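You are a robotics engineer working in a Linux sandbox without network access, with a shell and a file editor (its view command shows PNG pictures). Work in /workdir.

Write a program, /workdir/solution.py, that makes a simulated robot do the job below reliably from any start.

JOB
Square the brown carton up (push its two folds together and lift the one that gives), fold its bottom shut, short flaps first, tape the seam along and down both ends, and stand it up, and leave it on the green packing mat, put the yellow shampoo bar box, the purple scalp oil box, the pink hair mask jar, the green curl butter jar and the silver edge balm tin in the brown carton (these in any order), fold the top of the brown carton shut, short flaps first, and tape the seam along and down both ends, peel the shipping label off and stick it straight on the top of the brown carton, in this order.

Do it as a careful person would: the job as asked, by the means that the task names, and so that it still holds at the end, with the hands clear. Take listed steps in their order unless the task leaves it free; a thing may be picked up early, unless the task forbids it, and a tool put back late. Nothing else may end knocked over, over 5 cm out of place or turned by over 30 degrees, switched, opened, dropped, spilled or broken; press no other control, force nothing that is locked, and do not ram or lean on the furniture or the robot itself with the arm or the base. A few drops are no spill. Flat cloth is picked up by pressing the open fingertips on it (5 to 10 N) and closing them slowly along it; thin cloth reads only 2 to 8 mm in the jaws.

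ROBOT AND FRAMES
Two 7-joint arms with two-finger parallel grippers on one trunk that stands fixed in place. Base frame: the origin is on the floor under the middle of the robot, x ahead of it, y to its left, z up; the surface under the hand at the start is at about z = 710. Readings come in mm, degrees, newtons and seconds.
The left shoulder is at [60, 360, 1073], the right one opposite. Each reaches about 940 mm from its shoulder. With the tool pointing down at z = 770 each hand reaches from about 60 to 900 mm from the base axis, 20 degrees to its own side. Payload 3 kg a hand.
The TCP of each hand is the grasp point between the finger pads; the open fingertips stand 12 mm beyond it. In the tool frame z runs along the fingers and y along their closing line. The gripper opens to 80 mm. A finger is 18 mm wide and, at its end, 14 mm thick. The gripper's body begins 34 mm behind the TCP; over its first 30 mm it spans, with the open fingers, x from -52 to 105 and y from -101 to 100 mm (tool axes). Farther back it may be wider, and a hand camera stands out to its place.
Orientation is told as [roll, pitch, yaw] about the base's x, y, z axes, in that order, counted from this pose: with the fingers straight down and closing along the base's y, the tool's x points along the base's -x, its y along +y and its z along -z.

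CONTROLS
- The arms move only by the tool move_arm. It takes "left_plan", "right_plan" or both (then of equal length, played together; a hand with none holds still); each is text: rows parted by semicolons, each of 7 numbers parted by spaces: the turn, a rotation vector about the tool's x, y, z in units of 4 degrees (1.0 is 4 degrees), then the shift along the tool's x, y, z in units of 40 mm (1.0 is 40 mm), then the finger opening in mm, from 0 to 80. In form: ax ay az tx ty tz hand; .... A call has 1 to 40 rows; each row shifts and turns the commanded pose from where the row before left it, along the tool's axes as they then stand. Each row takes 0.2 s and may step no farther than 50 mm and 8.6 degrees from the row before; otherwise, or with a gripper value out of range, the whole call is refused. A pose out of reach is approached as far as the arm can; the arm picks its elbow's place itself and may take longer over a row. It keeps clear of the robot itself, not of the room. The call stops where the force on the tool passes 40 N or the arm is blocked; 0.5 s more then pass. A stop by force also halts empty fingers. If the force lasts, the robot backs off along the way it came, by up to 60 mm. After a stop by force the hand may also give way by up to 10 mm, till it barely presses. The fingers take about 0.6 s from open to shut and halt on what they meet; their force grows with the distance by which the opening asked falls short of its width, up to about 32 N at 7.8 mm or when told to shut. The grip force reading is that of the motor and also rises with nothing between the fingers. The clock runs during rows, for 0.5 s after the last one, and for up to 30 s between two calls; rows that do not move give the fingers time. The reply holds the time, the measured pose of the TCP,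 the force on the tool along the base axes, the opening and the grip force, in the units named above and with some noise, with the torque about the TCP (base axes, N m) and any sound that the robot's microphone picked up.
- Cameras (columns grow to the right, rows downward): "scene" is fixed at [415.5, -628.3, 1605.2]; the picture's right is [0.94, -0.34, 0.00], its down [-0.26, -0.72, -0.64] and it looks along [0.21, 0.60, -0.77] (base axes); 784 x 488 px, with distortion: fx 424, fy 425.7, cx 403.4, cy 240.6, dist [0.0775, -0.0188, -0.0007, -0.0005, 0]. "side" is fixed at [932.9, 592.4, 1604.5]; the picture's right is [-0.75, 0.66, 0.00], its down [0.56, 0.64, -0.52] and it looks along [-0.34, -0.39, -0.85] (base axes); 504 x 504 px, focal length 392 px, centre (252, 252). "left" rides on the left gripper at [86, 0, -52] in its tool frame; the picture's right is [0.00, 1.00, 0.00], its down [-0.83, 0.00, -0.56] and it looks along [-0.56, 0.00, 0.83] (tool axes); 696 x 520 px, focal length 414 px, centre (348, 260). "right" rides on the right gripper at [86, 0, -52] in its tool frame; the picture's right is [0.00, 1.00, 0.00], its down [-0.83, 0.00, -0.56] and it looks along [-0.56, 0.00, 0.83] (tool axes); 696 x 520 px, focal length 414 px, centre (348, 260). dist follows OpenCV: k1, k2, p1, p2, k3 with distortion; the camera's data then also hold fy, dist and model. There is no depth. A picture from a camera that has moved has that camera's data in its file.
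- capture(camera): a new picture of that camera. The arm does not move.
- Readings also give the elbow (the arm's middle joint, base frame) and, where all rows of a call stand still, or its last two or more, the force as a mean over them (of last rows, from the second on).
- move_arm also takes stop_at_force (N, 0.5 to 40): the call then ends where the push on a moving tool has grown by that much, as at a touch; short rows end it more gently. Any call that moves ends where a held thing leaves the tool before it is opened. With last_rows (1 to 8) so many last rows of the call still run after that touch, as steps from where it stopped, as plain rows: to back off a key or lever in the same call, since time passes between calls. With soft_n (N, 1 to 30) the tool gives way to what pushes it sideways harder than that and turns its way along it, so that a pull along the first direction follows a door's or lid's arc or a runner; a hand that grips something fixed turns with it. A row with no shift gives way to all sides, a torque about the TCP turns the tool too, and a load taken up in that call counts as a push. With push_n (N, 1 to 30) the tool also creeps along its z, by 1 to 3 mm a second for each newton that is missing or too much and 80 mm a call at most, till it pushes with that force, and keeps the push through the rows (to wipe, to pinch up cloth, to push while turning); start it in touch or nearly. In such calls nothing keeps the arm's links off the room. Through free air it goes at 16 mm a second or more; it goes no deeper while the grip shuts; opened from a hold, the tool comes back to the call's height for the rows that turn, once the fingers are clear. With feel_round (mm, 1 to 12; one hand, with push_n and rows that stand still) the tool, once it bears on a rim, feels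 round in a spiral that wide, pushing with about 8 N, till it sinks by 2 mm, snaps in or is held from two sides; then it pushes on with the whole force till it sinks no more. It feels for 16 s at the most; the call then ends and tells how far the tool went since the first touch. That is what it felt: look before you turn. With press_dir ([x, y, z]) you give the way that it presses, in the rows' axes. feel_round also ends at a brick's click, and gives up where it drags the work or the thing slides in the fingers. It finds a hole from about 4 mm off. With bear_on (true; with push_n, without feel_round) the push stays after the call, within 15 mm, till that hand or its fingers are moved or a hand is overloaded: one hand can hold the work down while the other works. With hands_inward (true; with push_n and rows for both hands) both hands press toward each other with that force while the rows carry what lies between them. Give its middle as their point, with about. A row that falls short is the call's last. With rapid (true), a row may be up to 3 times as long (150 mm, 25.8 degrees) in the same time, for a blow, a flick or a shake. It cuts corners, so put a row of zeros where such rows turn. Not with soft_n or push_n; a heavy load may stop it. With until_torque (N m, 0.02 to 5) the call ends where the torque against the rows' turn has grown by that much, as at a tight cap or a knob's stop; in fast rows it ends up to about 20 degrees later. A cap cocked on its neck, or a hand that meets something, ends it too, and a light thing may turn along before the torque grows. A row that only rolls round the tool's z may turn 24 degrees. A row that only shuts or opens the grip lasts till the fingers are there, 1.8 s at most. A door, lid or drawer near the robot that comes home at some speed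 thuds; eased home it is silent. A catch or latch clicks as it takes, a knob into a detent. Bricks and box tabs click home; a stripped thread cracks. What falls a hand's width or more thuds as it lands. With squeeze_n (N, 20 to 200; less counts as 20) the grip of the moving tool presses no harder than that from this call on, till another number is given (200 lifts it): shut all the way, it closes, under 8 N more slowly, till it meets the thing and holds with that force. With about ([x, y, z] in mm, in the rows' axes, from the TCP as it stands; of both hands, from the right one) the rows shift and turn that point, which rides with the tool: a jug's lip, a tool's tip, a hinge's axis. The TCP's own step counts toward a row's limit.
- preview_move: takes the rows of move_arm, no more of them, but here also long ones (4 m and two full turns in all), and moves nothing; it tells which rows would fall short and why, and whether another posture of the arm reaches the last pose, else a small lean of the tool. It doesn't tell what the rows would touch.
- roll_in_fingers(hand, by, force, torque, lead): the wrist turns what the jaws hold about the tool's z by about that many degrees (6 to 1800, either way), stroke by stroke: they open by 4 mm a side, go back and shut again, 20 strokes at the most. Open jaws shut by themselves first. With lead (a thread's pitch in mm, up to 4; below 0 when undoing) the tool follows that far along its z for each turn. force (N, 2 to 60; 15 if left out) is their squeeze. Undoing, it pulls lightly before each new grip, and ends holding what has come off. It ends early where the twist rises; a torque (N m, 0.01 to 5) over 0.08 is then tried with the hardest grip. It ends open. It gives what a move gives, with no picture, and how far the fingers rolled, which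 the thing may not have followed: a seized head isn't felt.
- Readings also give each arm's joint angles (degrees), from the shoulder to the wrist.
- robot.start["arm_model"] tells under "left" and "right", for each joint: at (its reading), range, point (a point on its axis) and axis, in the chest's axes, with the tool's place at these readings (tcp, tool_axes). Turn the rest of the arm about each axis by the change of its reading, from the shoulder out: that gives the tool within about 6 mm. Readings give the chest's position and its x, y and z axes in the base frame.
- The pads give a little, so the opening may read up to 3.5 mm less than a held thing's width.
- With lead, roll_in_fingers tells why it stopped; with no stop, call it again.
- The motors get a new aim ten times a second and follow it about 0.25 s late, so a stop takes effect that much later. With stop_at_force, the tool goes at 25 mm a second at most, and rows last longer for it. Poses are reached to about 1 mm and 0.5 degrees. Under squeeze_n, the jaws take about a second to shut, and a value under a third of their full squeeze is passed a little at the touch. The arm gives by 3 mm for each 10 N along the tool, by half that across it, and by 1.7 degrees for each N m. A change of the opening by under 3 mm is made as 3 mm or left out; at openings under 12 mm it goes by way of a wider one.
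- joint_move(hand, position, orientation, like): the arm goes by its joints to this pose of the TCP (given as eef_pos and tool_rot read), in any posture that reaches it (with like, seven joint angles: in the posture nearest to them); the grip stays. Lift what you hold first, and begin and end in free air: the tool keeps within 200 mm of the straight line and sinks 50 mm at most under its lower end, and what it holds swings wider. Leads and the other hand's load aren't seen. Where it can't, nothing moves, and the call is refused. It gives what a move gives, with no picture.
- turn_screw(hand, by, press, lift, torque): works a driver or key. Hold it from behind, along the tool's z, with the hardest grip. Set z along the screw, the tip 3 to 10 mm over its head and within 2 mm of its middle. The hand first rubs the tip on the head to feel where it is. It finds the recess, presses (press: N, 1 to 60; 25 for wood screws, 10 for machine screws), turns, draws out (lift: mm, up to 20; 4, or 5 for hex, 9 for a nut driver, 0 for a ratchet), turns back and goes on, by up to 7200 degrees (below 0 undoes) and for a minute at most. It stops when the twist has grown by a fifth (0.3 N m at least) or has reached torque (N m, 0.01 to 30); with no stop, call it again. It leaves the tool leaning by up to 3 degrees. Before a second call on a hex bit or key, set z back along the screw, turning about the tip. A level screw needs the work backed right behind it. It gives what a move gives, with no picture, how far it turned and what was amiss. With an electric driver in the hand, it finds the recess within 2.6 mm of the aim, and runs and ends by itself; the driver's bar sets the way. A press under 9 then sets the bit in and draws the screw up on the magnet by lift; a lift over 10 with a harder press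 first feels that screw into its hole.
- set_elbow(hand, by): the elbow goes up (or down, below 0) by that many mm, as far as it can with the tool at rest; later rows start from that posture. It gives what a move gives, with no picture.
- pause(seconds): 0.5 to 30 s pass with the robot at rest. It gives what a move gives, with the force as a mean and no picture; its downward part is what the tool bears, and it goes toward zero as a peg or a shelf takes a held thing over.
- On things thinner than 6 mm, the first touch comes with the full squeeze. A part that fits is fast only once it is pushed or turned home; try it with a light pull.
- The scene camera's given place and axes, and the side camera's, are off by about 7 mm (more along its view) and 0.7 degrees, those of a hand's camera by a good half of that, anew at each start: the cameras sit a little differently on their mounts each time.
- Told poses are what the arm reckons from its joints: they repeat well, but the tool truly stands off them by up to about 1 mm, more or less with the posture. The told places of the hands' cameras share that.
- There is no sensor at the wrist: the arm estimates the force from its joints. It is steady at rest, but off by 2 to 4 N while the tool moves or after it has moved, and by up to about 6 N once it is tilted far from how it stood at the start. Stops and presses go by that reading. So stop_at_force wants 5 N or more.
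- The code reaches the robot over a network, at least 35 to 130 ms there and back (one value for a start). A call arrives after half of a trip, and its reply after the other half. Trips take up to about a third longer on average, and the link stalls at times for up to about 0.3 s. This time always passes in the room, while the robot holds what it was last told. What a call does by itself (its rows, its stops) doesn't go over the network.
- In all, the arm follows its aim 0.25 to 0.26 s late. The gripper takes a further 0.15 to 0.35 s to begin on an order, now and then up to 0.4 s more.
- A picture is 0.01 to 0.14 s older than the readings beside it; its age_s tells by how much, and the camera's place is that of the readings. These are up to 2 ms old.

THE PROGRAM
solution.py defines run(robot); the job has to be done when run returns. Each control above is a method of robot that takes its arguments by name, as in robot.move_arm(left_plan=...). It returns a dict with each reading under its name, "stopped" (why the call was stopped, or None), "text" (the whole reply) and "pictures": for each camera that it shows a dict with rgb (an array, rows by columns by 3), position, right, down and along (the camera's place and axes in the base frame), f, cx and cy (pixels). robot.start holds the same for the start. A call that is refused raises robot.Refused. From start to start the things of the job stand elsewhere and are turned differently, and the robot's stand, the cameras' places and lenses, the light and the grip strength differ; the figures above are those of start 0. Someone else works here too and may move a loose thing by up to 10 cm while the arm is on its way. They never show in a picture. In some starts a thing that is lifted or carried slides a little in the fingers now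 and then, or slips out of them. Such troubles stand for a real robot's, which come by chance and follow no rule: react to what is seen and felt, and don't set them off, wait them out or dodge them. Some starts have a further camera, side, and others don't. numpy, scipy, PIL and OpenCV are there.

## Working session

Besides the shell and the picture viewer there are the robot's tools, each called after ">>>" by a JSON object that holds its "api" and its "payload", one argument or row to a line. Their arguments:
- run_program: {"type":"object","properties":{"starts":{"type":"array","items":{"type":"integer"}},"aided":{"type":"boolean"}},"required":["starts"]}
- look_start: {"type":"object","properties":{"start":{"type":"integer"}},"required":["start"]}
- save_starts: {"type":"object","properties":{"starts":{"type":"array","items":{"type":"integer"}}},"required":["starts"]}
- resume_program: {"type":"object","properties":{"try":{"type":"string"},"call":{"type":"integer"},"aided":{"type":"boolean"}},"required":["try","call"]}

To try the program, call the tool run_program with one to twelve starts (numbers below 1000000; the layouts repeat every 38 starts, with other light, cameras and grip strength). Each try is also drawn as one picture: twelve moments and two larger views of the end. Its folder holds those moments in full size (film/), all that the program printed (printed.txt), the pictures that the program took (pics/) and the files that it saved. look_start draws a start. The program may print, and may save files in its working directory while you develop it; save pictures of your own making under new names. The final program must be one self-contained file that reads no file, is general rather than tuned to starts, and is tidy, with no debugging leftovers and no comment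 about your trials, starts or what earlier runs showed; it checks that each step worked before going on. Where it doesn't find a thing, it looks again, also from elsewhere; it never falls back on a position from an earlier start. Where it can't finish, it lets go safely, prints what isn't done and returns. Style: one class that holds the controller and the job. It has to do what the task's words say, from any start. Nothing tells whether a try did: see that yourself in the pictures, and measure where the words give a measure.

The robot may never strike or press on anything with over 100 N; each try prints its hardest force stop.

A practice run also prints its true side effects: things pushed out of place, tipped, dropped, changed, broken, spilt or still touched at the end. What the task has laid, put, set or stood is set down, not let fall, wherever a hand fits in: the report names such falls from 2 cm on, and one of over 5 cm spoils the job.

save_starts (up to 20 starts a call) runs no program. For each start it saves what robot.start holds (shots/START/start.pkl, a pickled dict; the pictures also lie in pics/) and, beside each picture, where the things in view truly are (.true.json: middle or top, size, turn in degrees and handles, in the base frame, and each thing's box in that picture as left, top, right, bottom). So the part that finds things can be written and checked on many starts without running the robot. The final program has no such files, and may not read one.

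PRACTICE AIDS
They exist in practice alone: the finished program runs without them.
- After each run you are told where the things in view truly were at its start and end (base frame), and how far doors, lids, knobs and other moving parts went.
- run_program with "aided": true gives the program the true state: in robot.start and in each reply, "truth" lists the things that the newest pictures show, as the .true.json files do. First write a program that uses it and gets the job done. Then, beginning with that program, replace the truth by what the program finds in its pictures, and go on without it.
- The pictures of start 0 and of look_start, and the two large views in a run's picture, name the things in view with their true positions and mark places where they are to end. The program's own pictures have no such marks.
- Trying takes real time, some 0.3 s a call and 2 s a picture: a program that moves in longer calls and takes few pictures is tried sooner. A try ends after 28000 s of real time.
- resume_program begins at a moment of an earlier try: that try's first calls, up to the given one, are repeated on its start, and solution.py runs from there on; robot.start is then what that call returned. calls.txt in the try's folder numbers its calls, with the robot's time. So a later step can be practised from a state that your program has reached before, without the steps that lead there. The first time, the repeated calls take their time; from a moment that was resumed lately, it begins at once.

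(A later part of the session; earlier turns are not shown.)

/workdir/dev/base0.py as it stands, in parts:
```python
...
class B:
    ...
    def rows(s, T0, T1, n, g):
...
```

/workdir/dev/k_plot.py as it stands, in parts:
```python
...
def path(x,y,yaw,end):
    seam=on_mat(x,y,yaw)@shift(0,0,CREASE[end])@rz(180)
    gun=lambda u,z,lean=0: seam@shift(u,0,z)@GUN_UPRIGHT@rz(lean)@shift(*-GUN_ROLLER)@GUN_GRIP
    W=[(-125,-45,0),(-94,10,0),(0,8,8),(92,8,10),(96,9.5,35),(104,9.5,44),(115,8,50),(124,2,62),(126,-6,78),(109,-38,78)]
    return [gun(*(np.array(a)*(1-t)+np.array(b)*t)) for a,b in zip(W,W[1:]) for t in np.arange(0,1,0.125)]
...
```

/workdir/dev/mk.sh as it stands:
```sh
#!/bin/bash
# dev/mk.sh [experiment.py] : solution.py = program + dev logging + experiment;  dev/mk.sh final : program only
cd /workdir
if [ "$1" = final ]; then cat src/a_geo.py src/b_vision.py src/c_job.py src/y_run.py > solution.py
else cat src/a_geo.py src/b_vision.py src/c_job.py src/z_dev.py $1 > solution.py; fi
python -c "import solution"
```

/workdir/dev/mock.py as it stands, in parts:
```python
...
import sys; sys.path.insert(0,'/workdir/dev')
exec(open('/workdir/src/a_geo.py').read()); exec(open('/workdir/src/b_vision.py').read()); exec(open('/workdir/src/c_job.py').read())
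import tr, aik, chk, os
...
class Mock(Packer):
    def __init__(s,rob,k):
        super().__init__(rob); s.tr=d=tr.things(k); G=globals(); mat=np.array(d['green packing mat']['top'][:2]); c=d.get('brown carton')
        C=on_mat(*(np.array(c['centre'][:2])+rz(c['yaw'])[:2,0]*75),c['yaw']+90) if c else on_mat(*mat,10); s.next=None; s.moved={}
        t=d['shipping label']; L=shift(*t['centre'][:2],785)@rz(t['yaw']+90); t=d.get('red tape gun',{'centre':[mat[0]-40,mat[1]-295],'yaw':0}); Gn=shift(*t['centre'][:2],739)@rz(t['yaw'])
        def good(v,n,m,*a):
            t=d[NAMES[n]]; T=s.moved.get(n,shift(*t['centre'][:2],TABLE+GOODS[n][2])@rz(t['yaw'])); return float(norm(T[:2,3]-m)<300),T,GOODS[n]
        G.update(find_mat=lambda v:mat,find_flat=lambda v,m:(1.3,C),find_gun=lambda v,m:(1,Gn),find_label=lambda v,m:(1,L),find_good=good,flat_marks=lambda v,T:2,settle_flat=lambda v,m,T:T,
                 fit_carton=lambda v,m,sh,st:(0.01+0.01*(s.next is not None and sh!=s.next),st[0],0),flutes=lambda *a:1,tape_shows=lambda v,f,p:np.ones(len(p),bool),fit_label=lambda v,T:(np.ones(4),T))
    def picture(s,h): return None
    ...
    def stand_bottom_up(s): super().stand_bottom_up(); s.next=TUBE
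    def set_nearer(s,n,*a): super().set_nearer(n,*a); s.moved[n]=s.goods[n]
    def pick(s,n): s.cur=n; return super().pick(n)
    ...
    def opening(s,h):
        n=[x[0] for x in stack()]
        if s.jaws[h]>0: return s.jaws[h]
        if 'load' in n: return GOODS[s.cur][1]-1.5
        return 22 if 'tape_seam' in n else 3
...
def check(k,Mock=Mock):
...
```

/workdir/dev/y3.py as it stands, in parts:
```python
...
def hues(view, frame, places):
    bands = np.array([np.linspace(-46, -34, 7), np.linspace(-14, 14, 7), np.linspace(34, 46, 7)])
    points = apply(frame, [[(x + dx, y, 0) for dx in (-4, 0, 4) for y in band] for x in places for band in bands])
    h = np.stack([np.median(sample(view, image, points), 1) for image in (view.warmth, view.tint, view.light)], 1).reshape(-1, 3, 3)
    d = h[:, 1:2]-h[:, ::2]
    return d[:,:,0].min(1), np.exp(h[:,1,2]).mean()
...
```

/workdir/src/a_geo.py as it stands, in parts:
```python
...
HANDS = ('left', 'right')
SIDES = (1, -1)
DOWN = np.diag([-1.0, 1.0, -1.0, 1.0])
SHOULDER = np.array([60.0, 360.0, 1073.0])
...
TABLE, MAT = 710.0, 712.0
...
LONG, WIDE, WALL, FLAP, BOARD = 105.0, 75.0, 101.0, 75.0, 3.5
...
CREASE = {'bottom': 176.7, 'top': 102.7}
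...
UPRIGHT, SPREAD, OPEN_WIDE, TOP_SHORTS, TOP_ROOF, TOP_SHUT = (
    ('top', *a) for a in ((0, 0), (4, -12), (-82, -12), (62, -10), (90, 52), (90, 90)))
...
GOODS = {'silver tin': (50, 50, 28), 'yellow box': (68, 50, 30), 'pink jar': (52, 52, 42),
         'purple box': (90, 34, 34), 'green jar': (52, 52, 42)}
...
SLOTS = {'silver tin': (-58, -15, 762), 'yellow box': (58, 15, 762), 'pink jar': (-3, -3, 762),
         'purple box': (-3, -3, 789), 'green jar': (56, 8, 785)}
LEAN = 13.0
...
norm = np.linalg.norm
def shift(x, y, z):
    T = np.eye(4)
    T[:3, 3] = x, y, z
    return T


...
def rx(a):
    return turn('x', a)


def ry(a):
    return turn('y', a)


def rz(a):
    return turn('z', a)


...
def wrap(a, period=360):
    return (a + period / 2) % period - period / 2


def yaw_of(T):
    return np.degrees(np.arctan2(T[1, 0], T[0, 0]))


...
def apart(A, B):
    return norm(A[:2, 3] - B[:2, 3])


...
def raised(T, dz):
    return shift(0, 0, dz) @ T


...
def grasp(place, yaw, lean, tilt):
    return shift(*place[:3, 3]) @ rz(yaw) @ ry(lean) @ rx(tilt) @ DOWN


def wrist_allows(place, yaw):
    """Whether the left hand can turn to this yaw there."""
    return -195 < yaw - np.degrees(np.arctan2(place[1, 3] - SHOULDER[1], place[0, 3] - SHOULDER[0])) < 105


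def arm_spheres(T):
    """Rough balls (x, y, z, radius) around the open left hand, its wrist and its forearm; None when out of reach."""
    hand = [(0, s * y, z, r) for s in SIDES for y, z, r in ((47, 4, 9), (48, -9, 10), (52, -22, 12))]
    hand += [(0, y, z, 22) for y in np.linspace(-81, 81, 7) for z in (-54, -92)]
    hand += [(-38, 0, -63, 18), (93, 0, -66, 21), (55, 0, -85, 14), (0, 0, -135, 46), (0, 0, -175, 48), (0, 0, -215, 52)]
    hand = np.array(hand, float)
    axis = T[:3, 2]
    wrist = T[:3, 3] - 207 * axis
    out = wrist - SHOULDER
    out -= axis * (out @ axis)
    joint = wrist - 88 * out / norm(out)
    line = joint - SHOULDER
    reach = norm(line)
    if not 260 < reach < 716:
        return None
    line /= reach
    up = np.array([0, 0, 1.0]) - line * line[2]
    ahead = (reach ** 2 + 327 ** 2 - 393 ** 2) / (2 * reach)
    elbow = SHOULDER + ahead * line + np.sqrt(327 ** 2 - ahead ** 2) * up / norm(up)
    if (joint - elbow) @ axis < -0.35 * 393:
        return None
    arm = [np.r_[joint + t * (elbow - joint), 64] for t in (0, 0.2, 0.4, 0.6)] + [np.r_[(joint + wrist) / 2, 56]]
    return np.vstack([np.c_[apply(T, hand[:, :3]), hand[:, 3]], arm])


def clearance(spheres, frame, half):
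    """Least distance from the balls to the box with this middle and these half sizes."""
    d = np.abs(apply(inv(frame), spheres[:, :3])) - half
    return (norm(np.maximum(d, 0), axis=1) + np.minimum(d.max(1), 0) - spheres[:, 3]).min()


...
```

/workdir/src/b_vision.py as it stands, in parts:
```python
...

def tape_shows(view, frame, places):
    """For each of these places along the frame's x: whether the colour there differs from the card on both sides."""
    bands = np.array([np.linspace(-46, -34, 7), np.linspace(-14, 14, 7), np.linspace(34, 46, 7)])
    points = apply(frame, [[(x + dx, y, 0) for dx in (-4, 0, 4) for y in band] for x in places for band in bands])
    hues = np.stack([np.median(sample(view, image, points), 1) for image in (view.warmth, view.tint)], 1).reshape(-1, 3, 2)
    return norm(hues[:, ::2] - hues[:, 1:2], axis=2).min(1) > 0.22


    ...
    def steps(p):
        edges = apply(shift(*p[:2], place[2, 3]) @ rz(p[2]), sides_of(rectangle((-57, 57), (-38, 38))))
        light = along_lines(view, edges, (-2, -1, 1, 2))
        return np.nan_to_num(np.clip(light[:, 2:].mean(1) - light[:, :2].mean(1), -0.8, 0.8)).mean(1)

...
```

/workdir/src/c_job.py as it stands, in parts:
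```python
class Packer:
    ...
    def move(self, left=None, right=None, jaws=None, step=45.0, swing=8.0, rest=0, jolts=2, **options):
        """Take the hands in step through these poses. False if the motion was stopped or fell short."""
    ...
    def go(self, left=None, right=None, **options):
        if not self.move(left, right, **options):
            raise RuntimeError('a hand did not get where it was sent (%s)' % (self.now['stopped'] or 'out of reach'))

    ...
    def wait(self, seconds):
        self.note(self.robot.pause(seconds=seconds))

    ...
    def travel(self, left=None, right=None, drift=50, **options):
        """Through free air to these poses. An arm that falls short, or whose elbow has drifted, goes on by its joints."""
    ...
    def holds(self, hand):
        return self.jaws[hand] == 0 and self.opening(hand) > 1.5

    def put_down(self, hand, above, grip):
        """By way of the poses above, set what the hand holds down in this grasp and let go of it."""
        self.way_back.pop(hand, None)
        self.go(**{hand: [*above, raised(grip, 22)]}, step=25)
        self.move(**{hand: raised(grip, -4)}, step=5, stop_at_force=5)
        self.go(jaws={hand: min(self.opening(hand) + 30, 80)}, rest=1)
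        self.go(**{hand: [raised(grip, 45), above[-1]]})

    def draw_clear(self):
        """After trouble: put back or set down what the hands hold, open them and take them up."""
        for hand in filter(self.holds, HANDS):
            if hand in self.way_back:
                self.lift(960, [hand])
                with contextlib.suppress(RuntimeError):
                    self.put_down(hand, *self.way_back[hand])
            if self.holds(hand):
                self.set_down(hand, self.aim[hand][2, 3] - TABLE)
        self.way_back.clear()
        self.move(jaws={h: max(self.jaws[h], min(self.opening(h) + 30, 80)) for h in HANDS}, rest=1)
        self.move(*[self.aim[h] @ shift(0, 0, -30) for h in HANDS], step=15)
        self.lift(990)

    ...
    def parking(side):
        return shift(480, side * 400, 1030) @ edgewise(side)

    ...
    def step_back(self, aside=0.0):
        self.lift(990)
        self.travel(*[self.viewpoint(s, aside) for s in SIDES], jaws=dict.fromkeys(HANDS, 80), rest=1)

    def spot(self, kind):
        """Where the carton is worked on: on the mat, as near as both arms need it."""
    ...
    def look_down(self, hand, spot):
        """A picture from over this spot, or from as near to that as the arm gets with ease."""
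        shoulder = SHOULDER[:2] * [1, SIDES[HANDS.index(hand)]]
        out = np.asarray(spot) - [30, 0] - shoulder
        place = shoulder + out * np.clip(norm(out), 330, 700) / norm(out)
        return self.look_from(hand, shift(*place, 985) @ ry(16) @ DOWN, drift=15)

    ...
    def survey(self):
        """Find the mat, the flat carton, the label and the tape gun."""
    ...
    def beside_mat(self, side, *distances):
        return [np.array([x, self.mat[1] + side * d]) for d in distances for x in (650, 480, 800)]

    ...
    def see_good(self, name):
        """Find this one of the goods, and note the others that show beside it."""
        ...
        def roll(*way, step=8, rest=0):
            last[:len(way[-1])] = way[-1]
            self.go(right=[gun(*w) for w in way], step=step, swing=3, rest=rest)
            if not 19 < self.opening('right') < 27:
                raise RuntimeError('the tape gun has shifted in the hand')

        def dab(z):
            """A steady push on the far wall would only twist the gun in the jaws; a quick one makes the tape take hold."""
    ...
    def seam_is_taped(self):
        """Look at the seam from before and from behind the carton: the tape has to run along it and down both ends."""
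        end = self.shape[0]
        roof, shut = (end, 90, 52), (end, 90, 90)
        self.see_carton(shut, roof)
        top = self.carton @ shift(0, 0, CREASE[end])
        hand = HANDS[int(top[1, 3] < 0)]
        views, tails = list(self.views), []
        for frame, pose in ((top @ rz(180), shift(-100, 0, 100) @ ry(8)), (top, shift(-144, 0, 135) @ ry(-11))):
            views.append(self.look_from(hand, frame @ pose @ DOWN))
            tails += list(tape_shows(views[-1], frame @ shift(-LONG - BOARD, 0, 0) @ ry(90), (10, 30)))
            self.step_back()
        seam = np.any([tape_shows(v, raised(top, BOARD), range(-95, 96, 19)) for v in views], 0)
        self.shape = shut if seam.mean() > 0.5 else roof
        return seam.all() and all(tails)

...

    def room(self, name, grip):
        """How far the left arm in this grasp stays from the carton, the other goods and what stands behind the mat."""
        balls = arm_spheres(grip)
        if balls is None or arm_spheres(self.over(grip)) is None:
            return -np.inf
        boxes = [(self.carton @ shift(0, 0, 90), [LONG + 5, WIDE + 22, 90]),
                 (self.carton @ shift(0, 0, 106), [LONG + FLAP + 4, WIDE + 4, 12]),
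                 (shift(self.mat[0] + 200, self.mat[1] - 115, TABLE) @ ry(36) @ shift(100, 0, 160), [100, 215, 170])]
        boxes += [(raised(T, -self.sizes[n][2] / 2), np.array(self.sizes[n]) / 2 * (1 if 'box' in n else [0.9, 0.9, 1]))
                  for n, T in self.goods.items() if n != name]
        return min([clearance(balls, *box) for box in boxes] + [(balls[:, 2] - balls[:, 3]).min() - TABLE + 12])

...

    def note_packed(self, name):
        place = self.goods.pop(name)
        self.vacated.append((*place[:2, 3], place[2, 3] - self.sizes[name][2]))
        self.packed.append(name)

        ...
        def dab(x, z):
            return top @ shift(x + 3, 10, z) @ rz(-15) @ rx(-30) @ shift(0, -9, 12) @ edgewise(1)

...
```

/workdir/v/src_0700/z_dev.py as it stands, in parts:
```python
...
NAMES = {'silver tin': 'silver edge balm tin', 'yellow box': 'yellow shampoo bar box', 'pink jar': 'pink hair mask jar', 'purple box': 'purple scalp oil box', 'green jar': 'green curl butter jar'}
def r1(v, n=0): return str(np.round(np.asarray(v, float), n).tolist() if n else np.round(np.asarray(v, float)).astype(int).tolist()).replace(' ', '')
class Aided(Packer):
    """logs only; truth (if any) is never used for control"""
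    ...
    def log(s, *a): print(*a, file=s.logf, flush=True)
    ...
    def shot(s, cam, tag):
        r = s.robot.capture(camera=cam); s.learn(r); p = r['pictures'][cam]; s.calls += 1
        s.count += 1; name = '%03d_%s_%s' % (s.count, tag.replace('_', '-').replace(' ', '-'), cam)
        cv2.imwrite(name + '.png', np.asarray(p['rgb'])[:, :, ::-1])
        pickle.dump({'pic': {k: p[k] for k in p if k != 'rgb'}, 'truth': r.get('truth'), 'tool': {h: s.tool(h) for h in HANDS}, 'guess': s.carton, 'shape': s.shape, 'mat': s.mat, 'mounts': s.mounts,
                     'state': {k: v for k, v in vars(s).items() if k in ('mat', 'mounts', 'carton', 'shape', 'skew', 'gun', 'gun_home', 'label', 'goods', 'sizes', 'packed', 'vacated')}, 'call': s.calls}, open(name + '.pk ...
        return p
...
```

View /tmp/m.png

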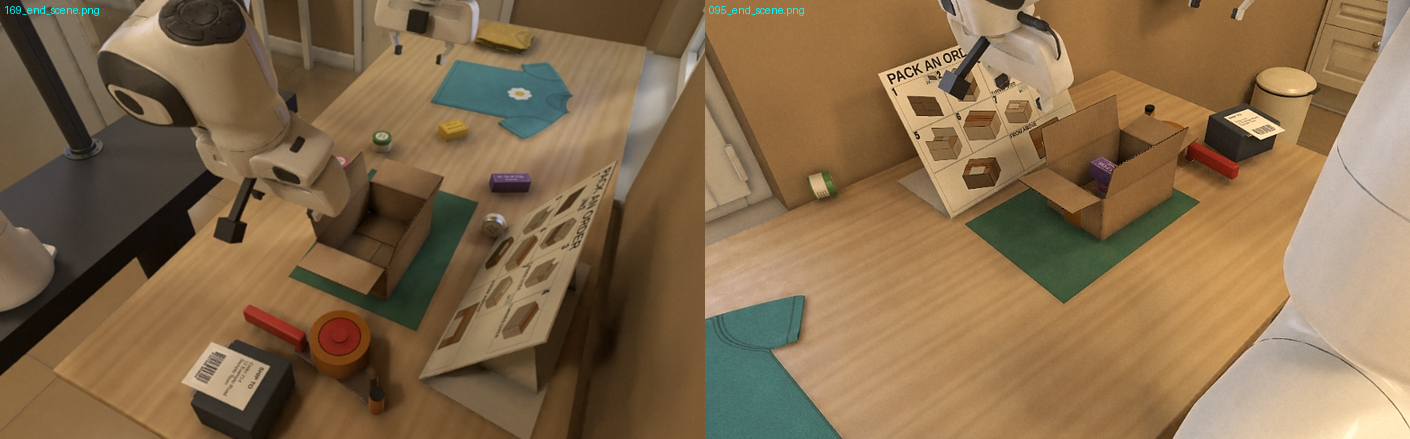

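```bash
cd /workdir; python - <<'EOF'
p='src/c_job.py'; s=open(p).read()
def rep(a,b,n=1):
    global s
    assert s.count(a)==n,(a,s.count(a))
    s=s.replace(a,b)
a=s.index("    def room(self, name, grip):"); b=s.index("    def note_packed(self, name):")
s=s[:a]+'''    def room(self, name, grip, held=False):
        """How far the left arm in this grasp stays from the carton, the other goods and what stands behind the mat."""
        balls = arm_spheres(grip, self.gape(name) if not held else self.sizes[name][1])
        if balls is None:
            return -np.inf
        if held:
            length, _, height = self.sizes[name]
            balls = np.vstack([balls, [*grip[:3, 3] - [0, 0, height / 2], np.hypot(length, height) / 2]])
        boxes = [(self.carton @ shift(0, 0, 90), [LONG + 5, WIDE + 22, 90]),
                 (self.carton @ shift(0, 0, 106), [LONG + FLAP + 4, WIDE + 4, 12]),
                 (shift(self.mat[0] + 200, self.mat[1] - 115, TABLE) @ ry(36) @ shift(100, 0, 160), [100, 215, 170])]
        boxes += [(raised(T, -self.sizes[n][2] / 2), np.array(self.sizes[n]) / 2 * (1 if 'box' in n else [0.9, 0.9, 1]))
                  for n, T in self.goods.items() if n != name]
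        return min([clearance(balls, *box) for box in boxes] + [(balls[:, 2] - balls[:, 3]).min() - TABLE + 12])

    def gape(self, name):
        return min(self.sizes[name][1] + 28, 80)

    def plan_pick(self, name, place, leans=(LEAN, 0, 22, 30, 38, -13, -22, -30), tilts=(0, -12, 12, -22, 22)):
        """The score, yaw, lean and tilt of the best grasp: one with room, and like the one that loading needs."""
        length, width, _ = self.sizes[name]
        yaws = np.arange(-360, 361, 180) + yaw_of(place) if length > width else np.arange(-240, 121, 15)
        plans = [(-np.inf, 0, LEAN, 0)]
        for yaw, lean, tilt in itertools.product(filter(lambda a: wrist_allows(place, a), yaws), leans, tilts):
            grip = grasp(place, yaw, lean, tilt)
            room = self.room(name, grip) if arm_spheres(self.over(grip)) is not None else -np.inf
            score = min(room, 20) + min(room - 8, 0) - 0.35 * abs(lean - LEAN) - 0.6 * abs(tilt) - 0.02 * abs(yaw)
            plans.append((score, yaw, lean, tilt))
        return max(plans)

    @staticmethod
    def over(grip):
        """A pose well above a grasp, drawn in toward the shoulder where the arm is stretched."""
        away = grip[:2, 3] - SHOULDER[:2]
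        return shift(*(-away / norm(away) * np.clip(norm(away) - 760, 0, 60)), 200) @ grip

    def midway(self, yaw):
        """A pose high over the goods, with the hand turned half way to this yaw."""
        return shift(min(self.carton[0, 3] - 40, 600), self.carton[1, 3] + 290, 985) @ rz(yaw / 2) @ DOWN

    def carry(self, name, start, goal):
        """Carry one of the goods upright and low, round the others, between grasps given as x, y, yaw, lean and tilt."""
        def pose(key, lift):
            return grasp(shift(*key[:2], TABLE + lift + self.sizes[name][2]), *key[2:])

        def lowest(key):
            return next((lift for lift in range(55, 230, 15) if self.room(name, pose(key, lift), True) > 8), 1000)

        def way(via):
            keys = [start]
            for a, b in ((start, via), (via, goal)):
                keys += list(np.linspace(a, b, int((np.abs(b - a) / [24, 24, 7, 7, 7]).max()) + 2)[1:])
            lifts = ndimage.maximum_filter1d([lowest(key) for key in keys], 3)
            near = sum(norm(key[:2] - T[:2, 3]) < 60 for key in keys for n, T in self.goods.items() if n != name)
            return lifts.sum() + 100 * near, [pose(key, min(lift, 230)) for key, lift in zip(keys, lifts)]

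        start, goal = np.array(start, float), np.array(goal, float)
        spots = [(start[:2] + goal[:2]) / 2] + [(x, goal[1] + y) for x in (450, 550, 650, 750) for y in (0, 80, 160)]
        vias = [np.r_[spot, start[2] + share * (goal[2] - start[2]), start[3:]] for spot in spots for share in (0, 0.5)]
        self.go(min(map(way, vias), key=lambda w: w[0])[1], step=36)

    def pick(self, name):
        """Grip one of the goods with the left hand. Returns the x, y, yaw, lean and tilt of the grasp."""
        self.see_good(name)
        score, *pose = self.plan_pick(name, self.goods[name])
        if score == -np.inf:
            raise RuntimeError('the %s is out of reach' % name)
        grip = grasp(self.goods[name], *pose)
        self.go([self.midway(pose[0]), self.over(grip), raised(grip, 45)], jaws={'left': self.gape(name)})
        self.go(grip, step=15, stop_at_force=10)
        self.go(jaws={'left': 0}, rest=1)
        if abs(self.opening('left') - self.sizes[name][1] + 1.5) > 5:
            raise RuntimeError('the hand missed the %s' % name)
        self.way_back['left'] = [self.midway(pose[0]), self.over(grip)], grip
        return (*grip[:2, 3], *pose)

    def set_aside(self, name, start):
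        """Put the thing that the hand has gripped down on a free spot, where it can be taken with ease."""
        def merit(plan):
            place, yaw = plan
            return min(self.room(name, grasp(place, yaw, *start[3:])), self.plan_pick(name, place, [LEAN], [0])[0])

        spots = [(self.mat[0] + x, self.mat[1] + 172, MAT) for x in range(-115, 60, 35)] + self.vacated
        spots = [raised(shift(*p), self.sizes[name][2]) for p in spots]
        place, yaw = max(((p @ rz(a), a) for p in spots for a in range(-195, 121, 15) if wrist_allows(p, a)), key=merit)
        grip = grasp(place, yaw, *start[3:])
        self.carry(name, start, (*place[:2, 3], yaw, *start[3:]))
        self.put_down('left', [raised(grip, 50)], grip)
        self.go([self.over(grip), self.midway(yaw)])
        self.goods[name] = place

    def load(self, name):
        """Take one of the goods and set it down in its place in the carton."""
        start = self.pick(name)
        if abs(start[3] - LEAN) > 18 or start[4]:
            self.set_aside(name, start)
            start = self.pick(name)
        frame = self.carton @ rz(-90)
        along, slant, lowest = SLOTS[name]
        _, width, height = self.sizes[name]

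        def slot(z, y=along, tilt=slant):
            return frame @ shift(7, y, z - MAT) @ rx(tilt) @ ry(LEAN) @ DOWN

        passing = MAT + CREASE['top'] + 27 + height
        self.carry(name, start, (*slot(passing, 255)[:2, 3], yaw_of(frame), LEAN, 0))
        self.go([slot(passing, 215, 0), slot(passing, 80, 0), slot(passing - 5)], step=36)
        self.go(slot(lowest + 35 + height - GOODS[name][2]), step=15)
        self.move(slot(lowest), step=5, stop_at_force=6)
        if not self.holds('left') or self.aim['left'][2, 3] > MAT + CREASE['top']:
            raise RuntimeError('the %s did not go into the carton' % name)
        self.go(jaws={'left': width + 8}, rest=1)
        self.note_packed(name)
        self.go([slot(830), slot(970)], step=25)

'''+s[b:]
rep("""                dab(z)
            roll(""","""                dab(z)
            if 'rip' not in self.sounds:
                raise RuntimeError('the tape did not take hold')
            roll(""")
rep("ry(90), (10, 30)))","ry(90), (10, 30), 0.04))")
open(p,'w').write(s)
p='src/a_geo.py'; s=open(p).read()
rep('''def arm_spheres(T):
    """Rough balls (x, y, z, radius) around the open left hand, its wrist and its forearm; None when out of reach."""
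    hand = [(0, s * y, z, r) for s in SIDES for y, z, r in ((47, 4, 9), (48, -9, 10), (52, -22, 12))]''','''def arm_spheres(T, opening=80):
    """Rough balls (x, y, z, radius) around the left hand, its wrist and its forearm; None when out of reach."""
    hand = [(0, s * (opening / 2 + y), z, r) for s in SIDES for y, z, r in ((7, 4, 9), (8, -9, 10), (12, -22, 12))]''')
open(p,'w').write(s)
p='src/b_vision.py'; s=open(p).read()
rep('''def tape_shows(view, frame, places):
    """For each of these places along the frame's x: whether the colour there differs from the card on both sides."""''','''def tape_shows(view, frame, places, warmer=0.22):
    """For each of these places along the frame's x: whether it is warmer than the card on both sides, or has a sheen."""''')
rep("    return norm(hues[:, ::2] - hues[:, 1:2], axis=2).min(1) > 0.22","    steps = hues[:, 1:2] - hues[:, ::2]\n    return ((steps[..., 0] > warmer) | (norm(steps, axis=2) > 0.22)).all(1)")
open(p,'w').write(s)
EOF
sed -i 's/tape_shows=lambda v,f,p:/tape_shows=lambda v,f,p,w=0:/; s/def set_nearer(s,n,\*a): super().set_nearer/def set_aside(s,n,*a): super().set_aside/' dev/mock.py
cat > dev/k_carry.py <<'EOF'
import sys,time; sys.path.insert(0,'/workdir/dev')
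from mock import *
class M2(Mock):
    def run(s):
        s.survey(); s.shape=OPEN_WIDE; s.carton=s.spot('across')@shift(0,0,0)@rz(-2); s.next=None; s.step_back(); s.info=[]
        for n in GOODS: s.see_good(n)
        for n in SLOTS: s.load(n); s.step_back()
        INFO.append(' '.join(s.info))
    def carry(s,n,a,b):
        k=len(s.robot.rows); t=time.time(); super().carry(n,a,b)
        z=[r[1]['left'][2,3]-TABLE-s.sizes[n][2] for r in s.robot.rows[k:]]
        s.info.append('%s:%d/%d/%d'%(n[:2],len(z),np.median(z),max(z))+('(%.0fs)'%(time.time()-t) if time.time()-t>3 else ''))
INFO=[]
for k in map(int,sys.argv[1:]):
    out,t,mat=check(k,M2); print(k,INFO[-1] if INFO else '',out,flush=True)
EOF
(M=6 timeout 560 python dev/k_carry.py $(seq 0 18) > /tmp/a.txt 2>&1 &  M=6 timeout 560 python dev/k_carry.py $(seq 19 37) > /tmp/b.txt 2>&1; wait); cat /tmp/a.txt /tmp/b.txt | cut -c1-220
```

```text
0 si:19/54/54 si:28/54/69 ye:13/54/69 pi:6/54/69 pu:12/54/69 gr:13/54/70 []
1 si:6/70/70 ye:10/55/70 pi:24/55/70 pu:26/55/70 gr:14/55/70 []
2 si:22/70/204 ye:14/55/70 pi:17/54/70 pu:10/55/70 gr:14/55/70 []
3 si:6/69/69 ye:12/54/69 pi:8/54/69 pu:14/55/70 gr:11/55/70 []
4 si:6/69/70 ye:10/54/69 pi:13/54/69 pu:14/55/70 gr:9/69/70 []
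5 si:8/55/70 ye:12/54/70 pi:10/54/70 pu:16/55/70 gr:13/55/70 []
6 si:12/54/69 ye:11/54/69 pi:7/70/70 pu:12/55/70 gr:13/55/70 []
7 si:22/54/69 ye:12/54/69 pi:11/54/69 pu:10/55/70 gr:14/55/70 []
8 si:20/54/114 si:28/54/69 ye:11/54/69 pi:14/54/70 pu:10/55/70 gr:12/55/70 []
9 si:24/55/70 ye:8/55/70 pi:6/55/70 pu:14/55/70 gr:15/55/70 []
10 si:15/99/144 ye:16/62/69 pi:8/54/69 pu:6/62/69 gr:12/54/69 []
11 si:8/54/69 ye:10/54/69 pi:32/54/189 pi:8/54/69 pu:18/54/69 gr:11/69/70 []
12 si:14/54/69 ye:6/62/69 pi:11/54/69 pu:14/55/70 gr:14/54/70 []
13 si:7/69/69 ye:15/54/69 pi:8/54/69 pu:12/54/69 gr:14/54/69 []
14 si:30/55/69 ye:9/54/69 pi:12/54/69 pu:14/54/70 gr:24/55/70 []
15 si:8/54/69 ye:10/62/69 pi:13/54/69 pu:12/55/69 gr:14/55/70 []
16 si:13/70/70 ye:14/55/70 pi:17/70/99 pu:27/55/70 pu:13/70/70 gr:8/55/70 []
17 si:8/54/69 ye:20/54/69 pi:13/54/69 pu:11/54/69 gr:10/54/69 []
18 si:12/54/69 ye:12/54/69 pi:13/54/69 pu:28/54/69 gr:6/54/69 []
19 si:14/69/70 ye:12/54/69 pi:12/55/69 pu:8/70/70 gr:9/55/70 []
20 si:9/54/69 ye:17/54/70 pi:16/55/69 pu:17/55/55 pu:12/69/70 gr:6/55/70 []
21 si:14/62/69 ye:8/54/69 pi:8/54/69 pu:14/54/69 gr:10/54/69 []
22 si:6/69/69 ye:12/55/69 pi:14/54/70 pu:10/55/70 gr:12/55/70 []
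23 si:22/54/69 ye:14/69/69 pi:7/54/69 pu:8/69/84 gr:6/54/69 []
24 si:6/69/69 ye:12/54/69 pi:10/54/69 pu:14/54/70 gr:13/55/70 []
25 si:14/54/69 ye:6/62/69 pi:15/54/69 pu:14/55/69 gr:14/54/70 []
26 si:8/55/70 ye:13/54/70 pi:12/62/70 pu:24/55/70 gr:10/55/70 []
27 si:8/54/69 ye:12/54/69 pi:24/54/99 pu:12/55/70 gr:12/54/70 []
28 si:11/69/69 ye:15/69/70 pi:11/54/69 pu:6/62/70 gr:10/54/70 []
29 si:17/54/69 ye:14/54/69 pi:13/54/69 pu:8/62/69 gr:12/54/69 []
30 si:13/54/69 ye:15/54/69 pi:14/54/69 pu:7/54/69 gr:10/55/69 []
31 si:8/55/69 ye:9/54/69 pi:13/54/69 pu:24/55/55 pu:8/55/70 gr:11/54/70 []
32 si:14/54/69 ye:12/54/69 pi:20/54/69 pu:8/54/69 gr:12/54/69 []
33 si:13/54/69 ye:10/54/69 pi:10/54/69 pu:12/55/70 gr:13/55/70 []
34 si:12/69/69 ye:22/54/69 pi:10/54/70 pu:12/55/70 gr:8/55/70 []
35 si:6/69/69 ye:14/54/69 pi:12/62/69 pu:16/55/69 gr:10/54/69 []
36 si:7/70/70 ye:8/54/69 pi:10/54/70 pu:10/55/70 gr:14/55/70 []
37 si:6/62/69 ye:10/69/69 pi:14/54/69 pu:14/70/70 gr:6/55/70 []
```

```bash
cd /workdir; python - <<'EOF'
p='src/c_job.py'; s=open(p).read()
def rep(a,b,n=1):
    global s
    assert s.count(a)==n,(a,s.count(a))
    s=s.replace(a,b)
rep('''        for hand in filter(self.holds, HANDS):
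''','''        self.wait(1)
        for hand in filter(self.holds, HANDS):
''')
rep('''    def pick(self, name):
''','''    def pick(self, name, make_room=True):
''')
rep('''        grip = grasp(self.goods[name], *pose)
        self.go([self.midway''','''        grip = grasp(self.goods[name], *pose)
        neighbours = [n for n, T in self.goods.items() if n != name and apart(T, grip) < 75]
        if make_room and neighbours and self.room(name, grip) < 0:
            self.set_aside(neighbours[0], self.pick(neighbours[0], False))
            return self.pick(name, False)
        self.go([self.midway''')
rep('''        _, width, height = self.sizes[name]

        def slot(z, y''','''        _, width, height = self.sizes[name]
        if name == 'green jar' and self.sizes['yellow box'] != GOODS['yellow box']:
            along, slant = -along, -slant

        def slot(z, y''')
open(p,'w').write(s)
EOF
cat > dev/x4.py <<'EOF'

def run(robot):
    b = Aided(robot)
    b.survey(); b.step_back(); b.travel(right=b.parking(-1))
    rng = np.random.default_rng(int(abs(b.mat[0] * 1000)))
    for s in b.beside_mat(1, 330)[:3]: b.look_down('left', s)
    for rnd in range(3):
        for k, name in enumerate(rng.permutation(['silver tin', 'pink jar', 'green jar'])):
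            b.shot('scene', 'where'); t = b.known[NAMES[name]]; c = np.array(t['centre'])
            if not 330 < norm(c[:2] - SHOULDER[:2]) < 720 or c[2] < 715 or c[1] < -50: continue
            try:
                yaw = 0 if rnd == 0 or abs(t['tilt'] - 90) > 20 else wrap(t['yaw'] + 90 * rng.integers(2), 180)
                grip = grasp(shift(c[0], c[1], max(c[2] + 8, 738)), yaw, -15, 0)
                b.go([b.midway(yaw), raised(grip, 120), raised(grip, 50)], jaws={'left': 80}); b.go(grip, step=15, stop_at_force=10)
                b.go(jaws={'left': 0}, rest=1); b.go(raised(grip, 150))
                P = shift(rng.uniform(660, 740), b.mat[1] + (150, 280, 410)[k] + rng.uniform(-20, 20), 0)
                z = 835 + 25 * rng.random()
                b.go([grasp(raised(P, 900), 0, 10, 0), grasp(raised(P, z), 0, 72 + 10 * rng.random(), 0)])
                b.go(jaws={'left': 80}, rest=2); b.go(raised(b.aim['left'], 100)); b.travel(b.midway(0))
            except RuntimeError as e:
                b.log('TROUBLE', e); b.jaws['left'] = 80; b.draw_clear()
        b.wait(5)
        for s in ((700, 330), (600, 180), (560, 400), (790, 250)): b.look_down('left', (s[0], b.mat[1] + s[1]))
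        print(rnd, [(n[:2], r1(b.known[NAMES[n]]['centre']), b.known[NAMES[n]]['tilt']) for n in ('silver tin', 'pink jar', 'green jar')])
EOF
dev/mk.sh dev/x4.py; cp -r src v/src_0810
```

```text
(no output)
```

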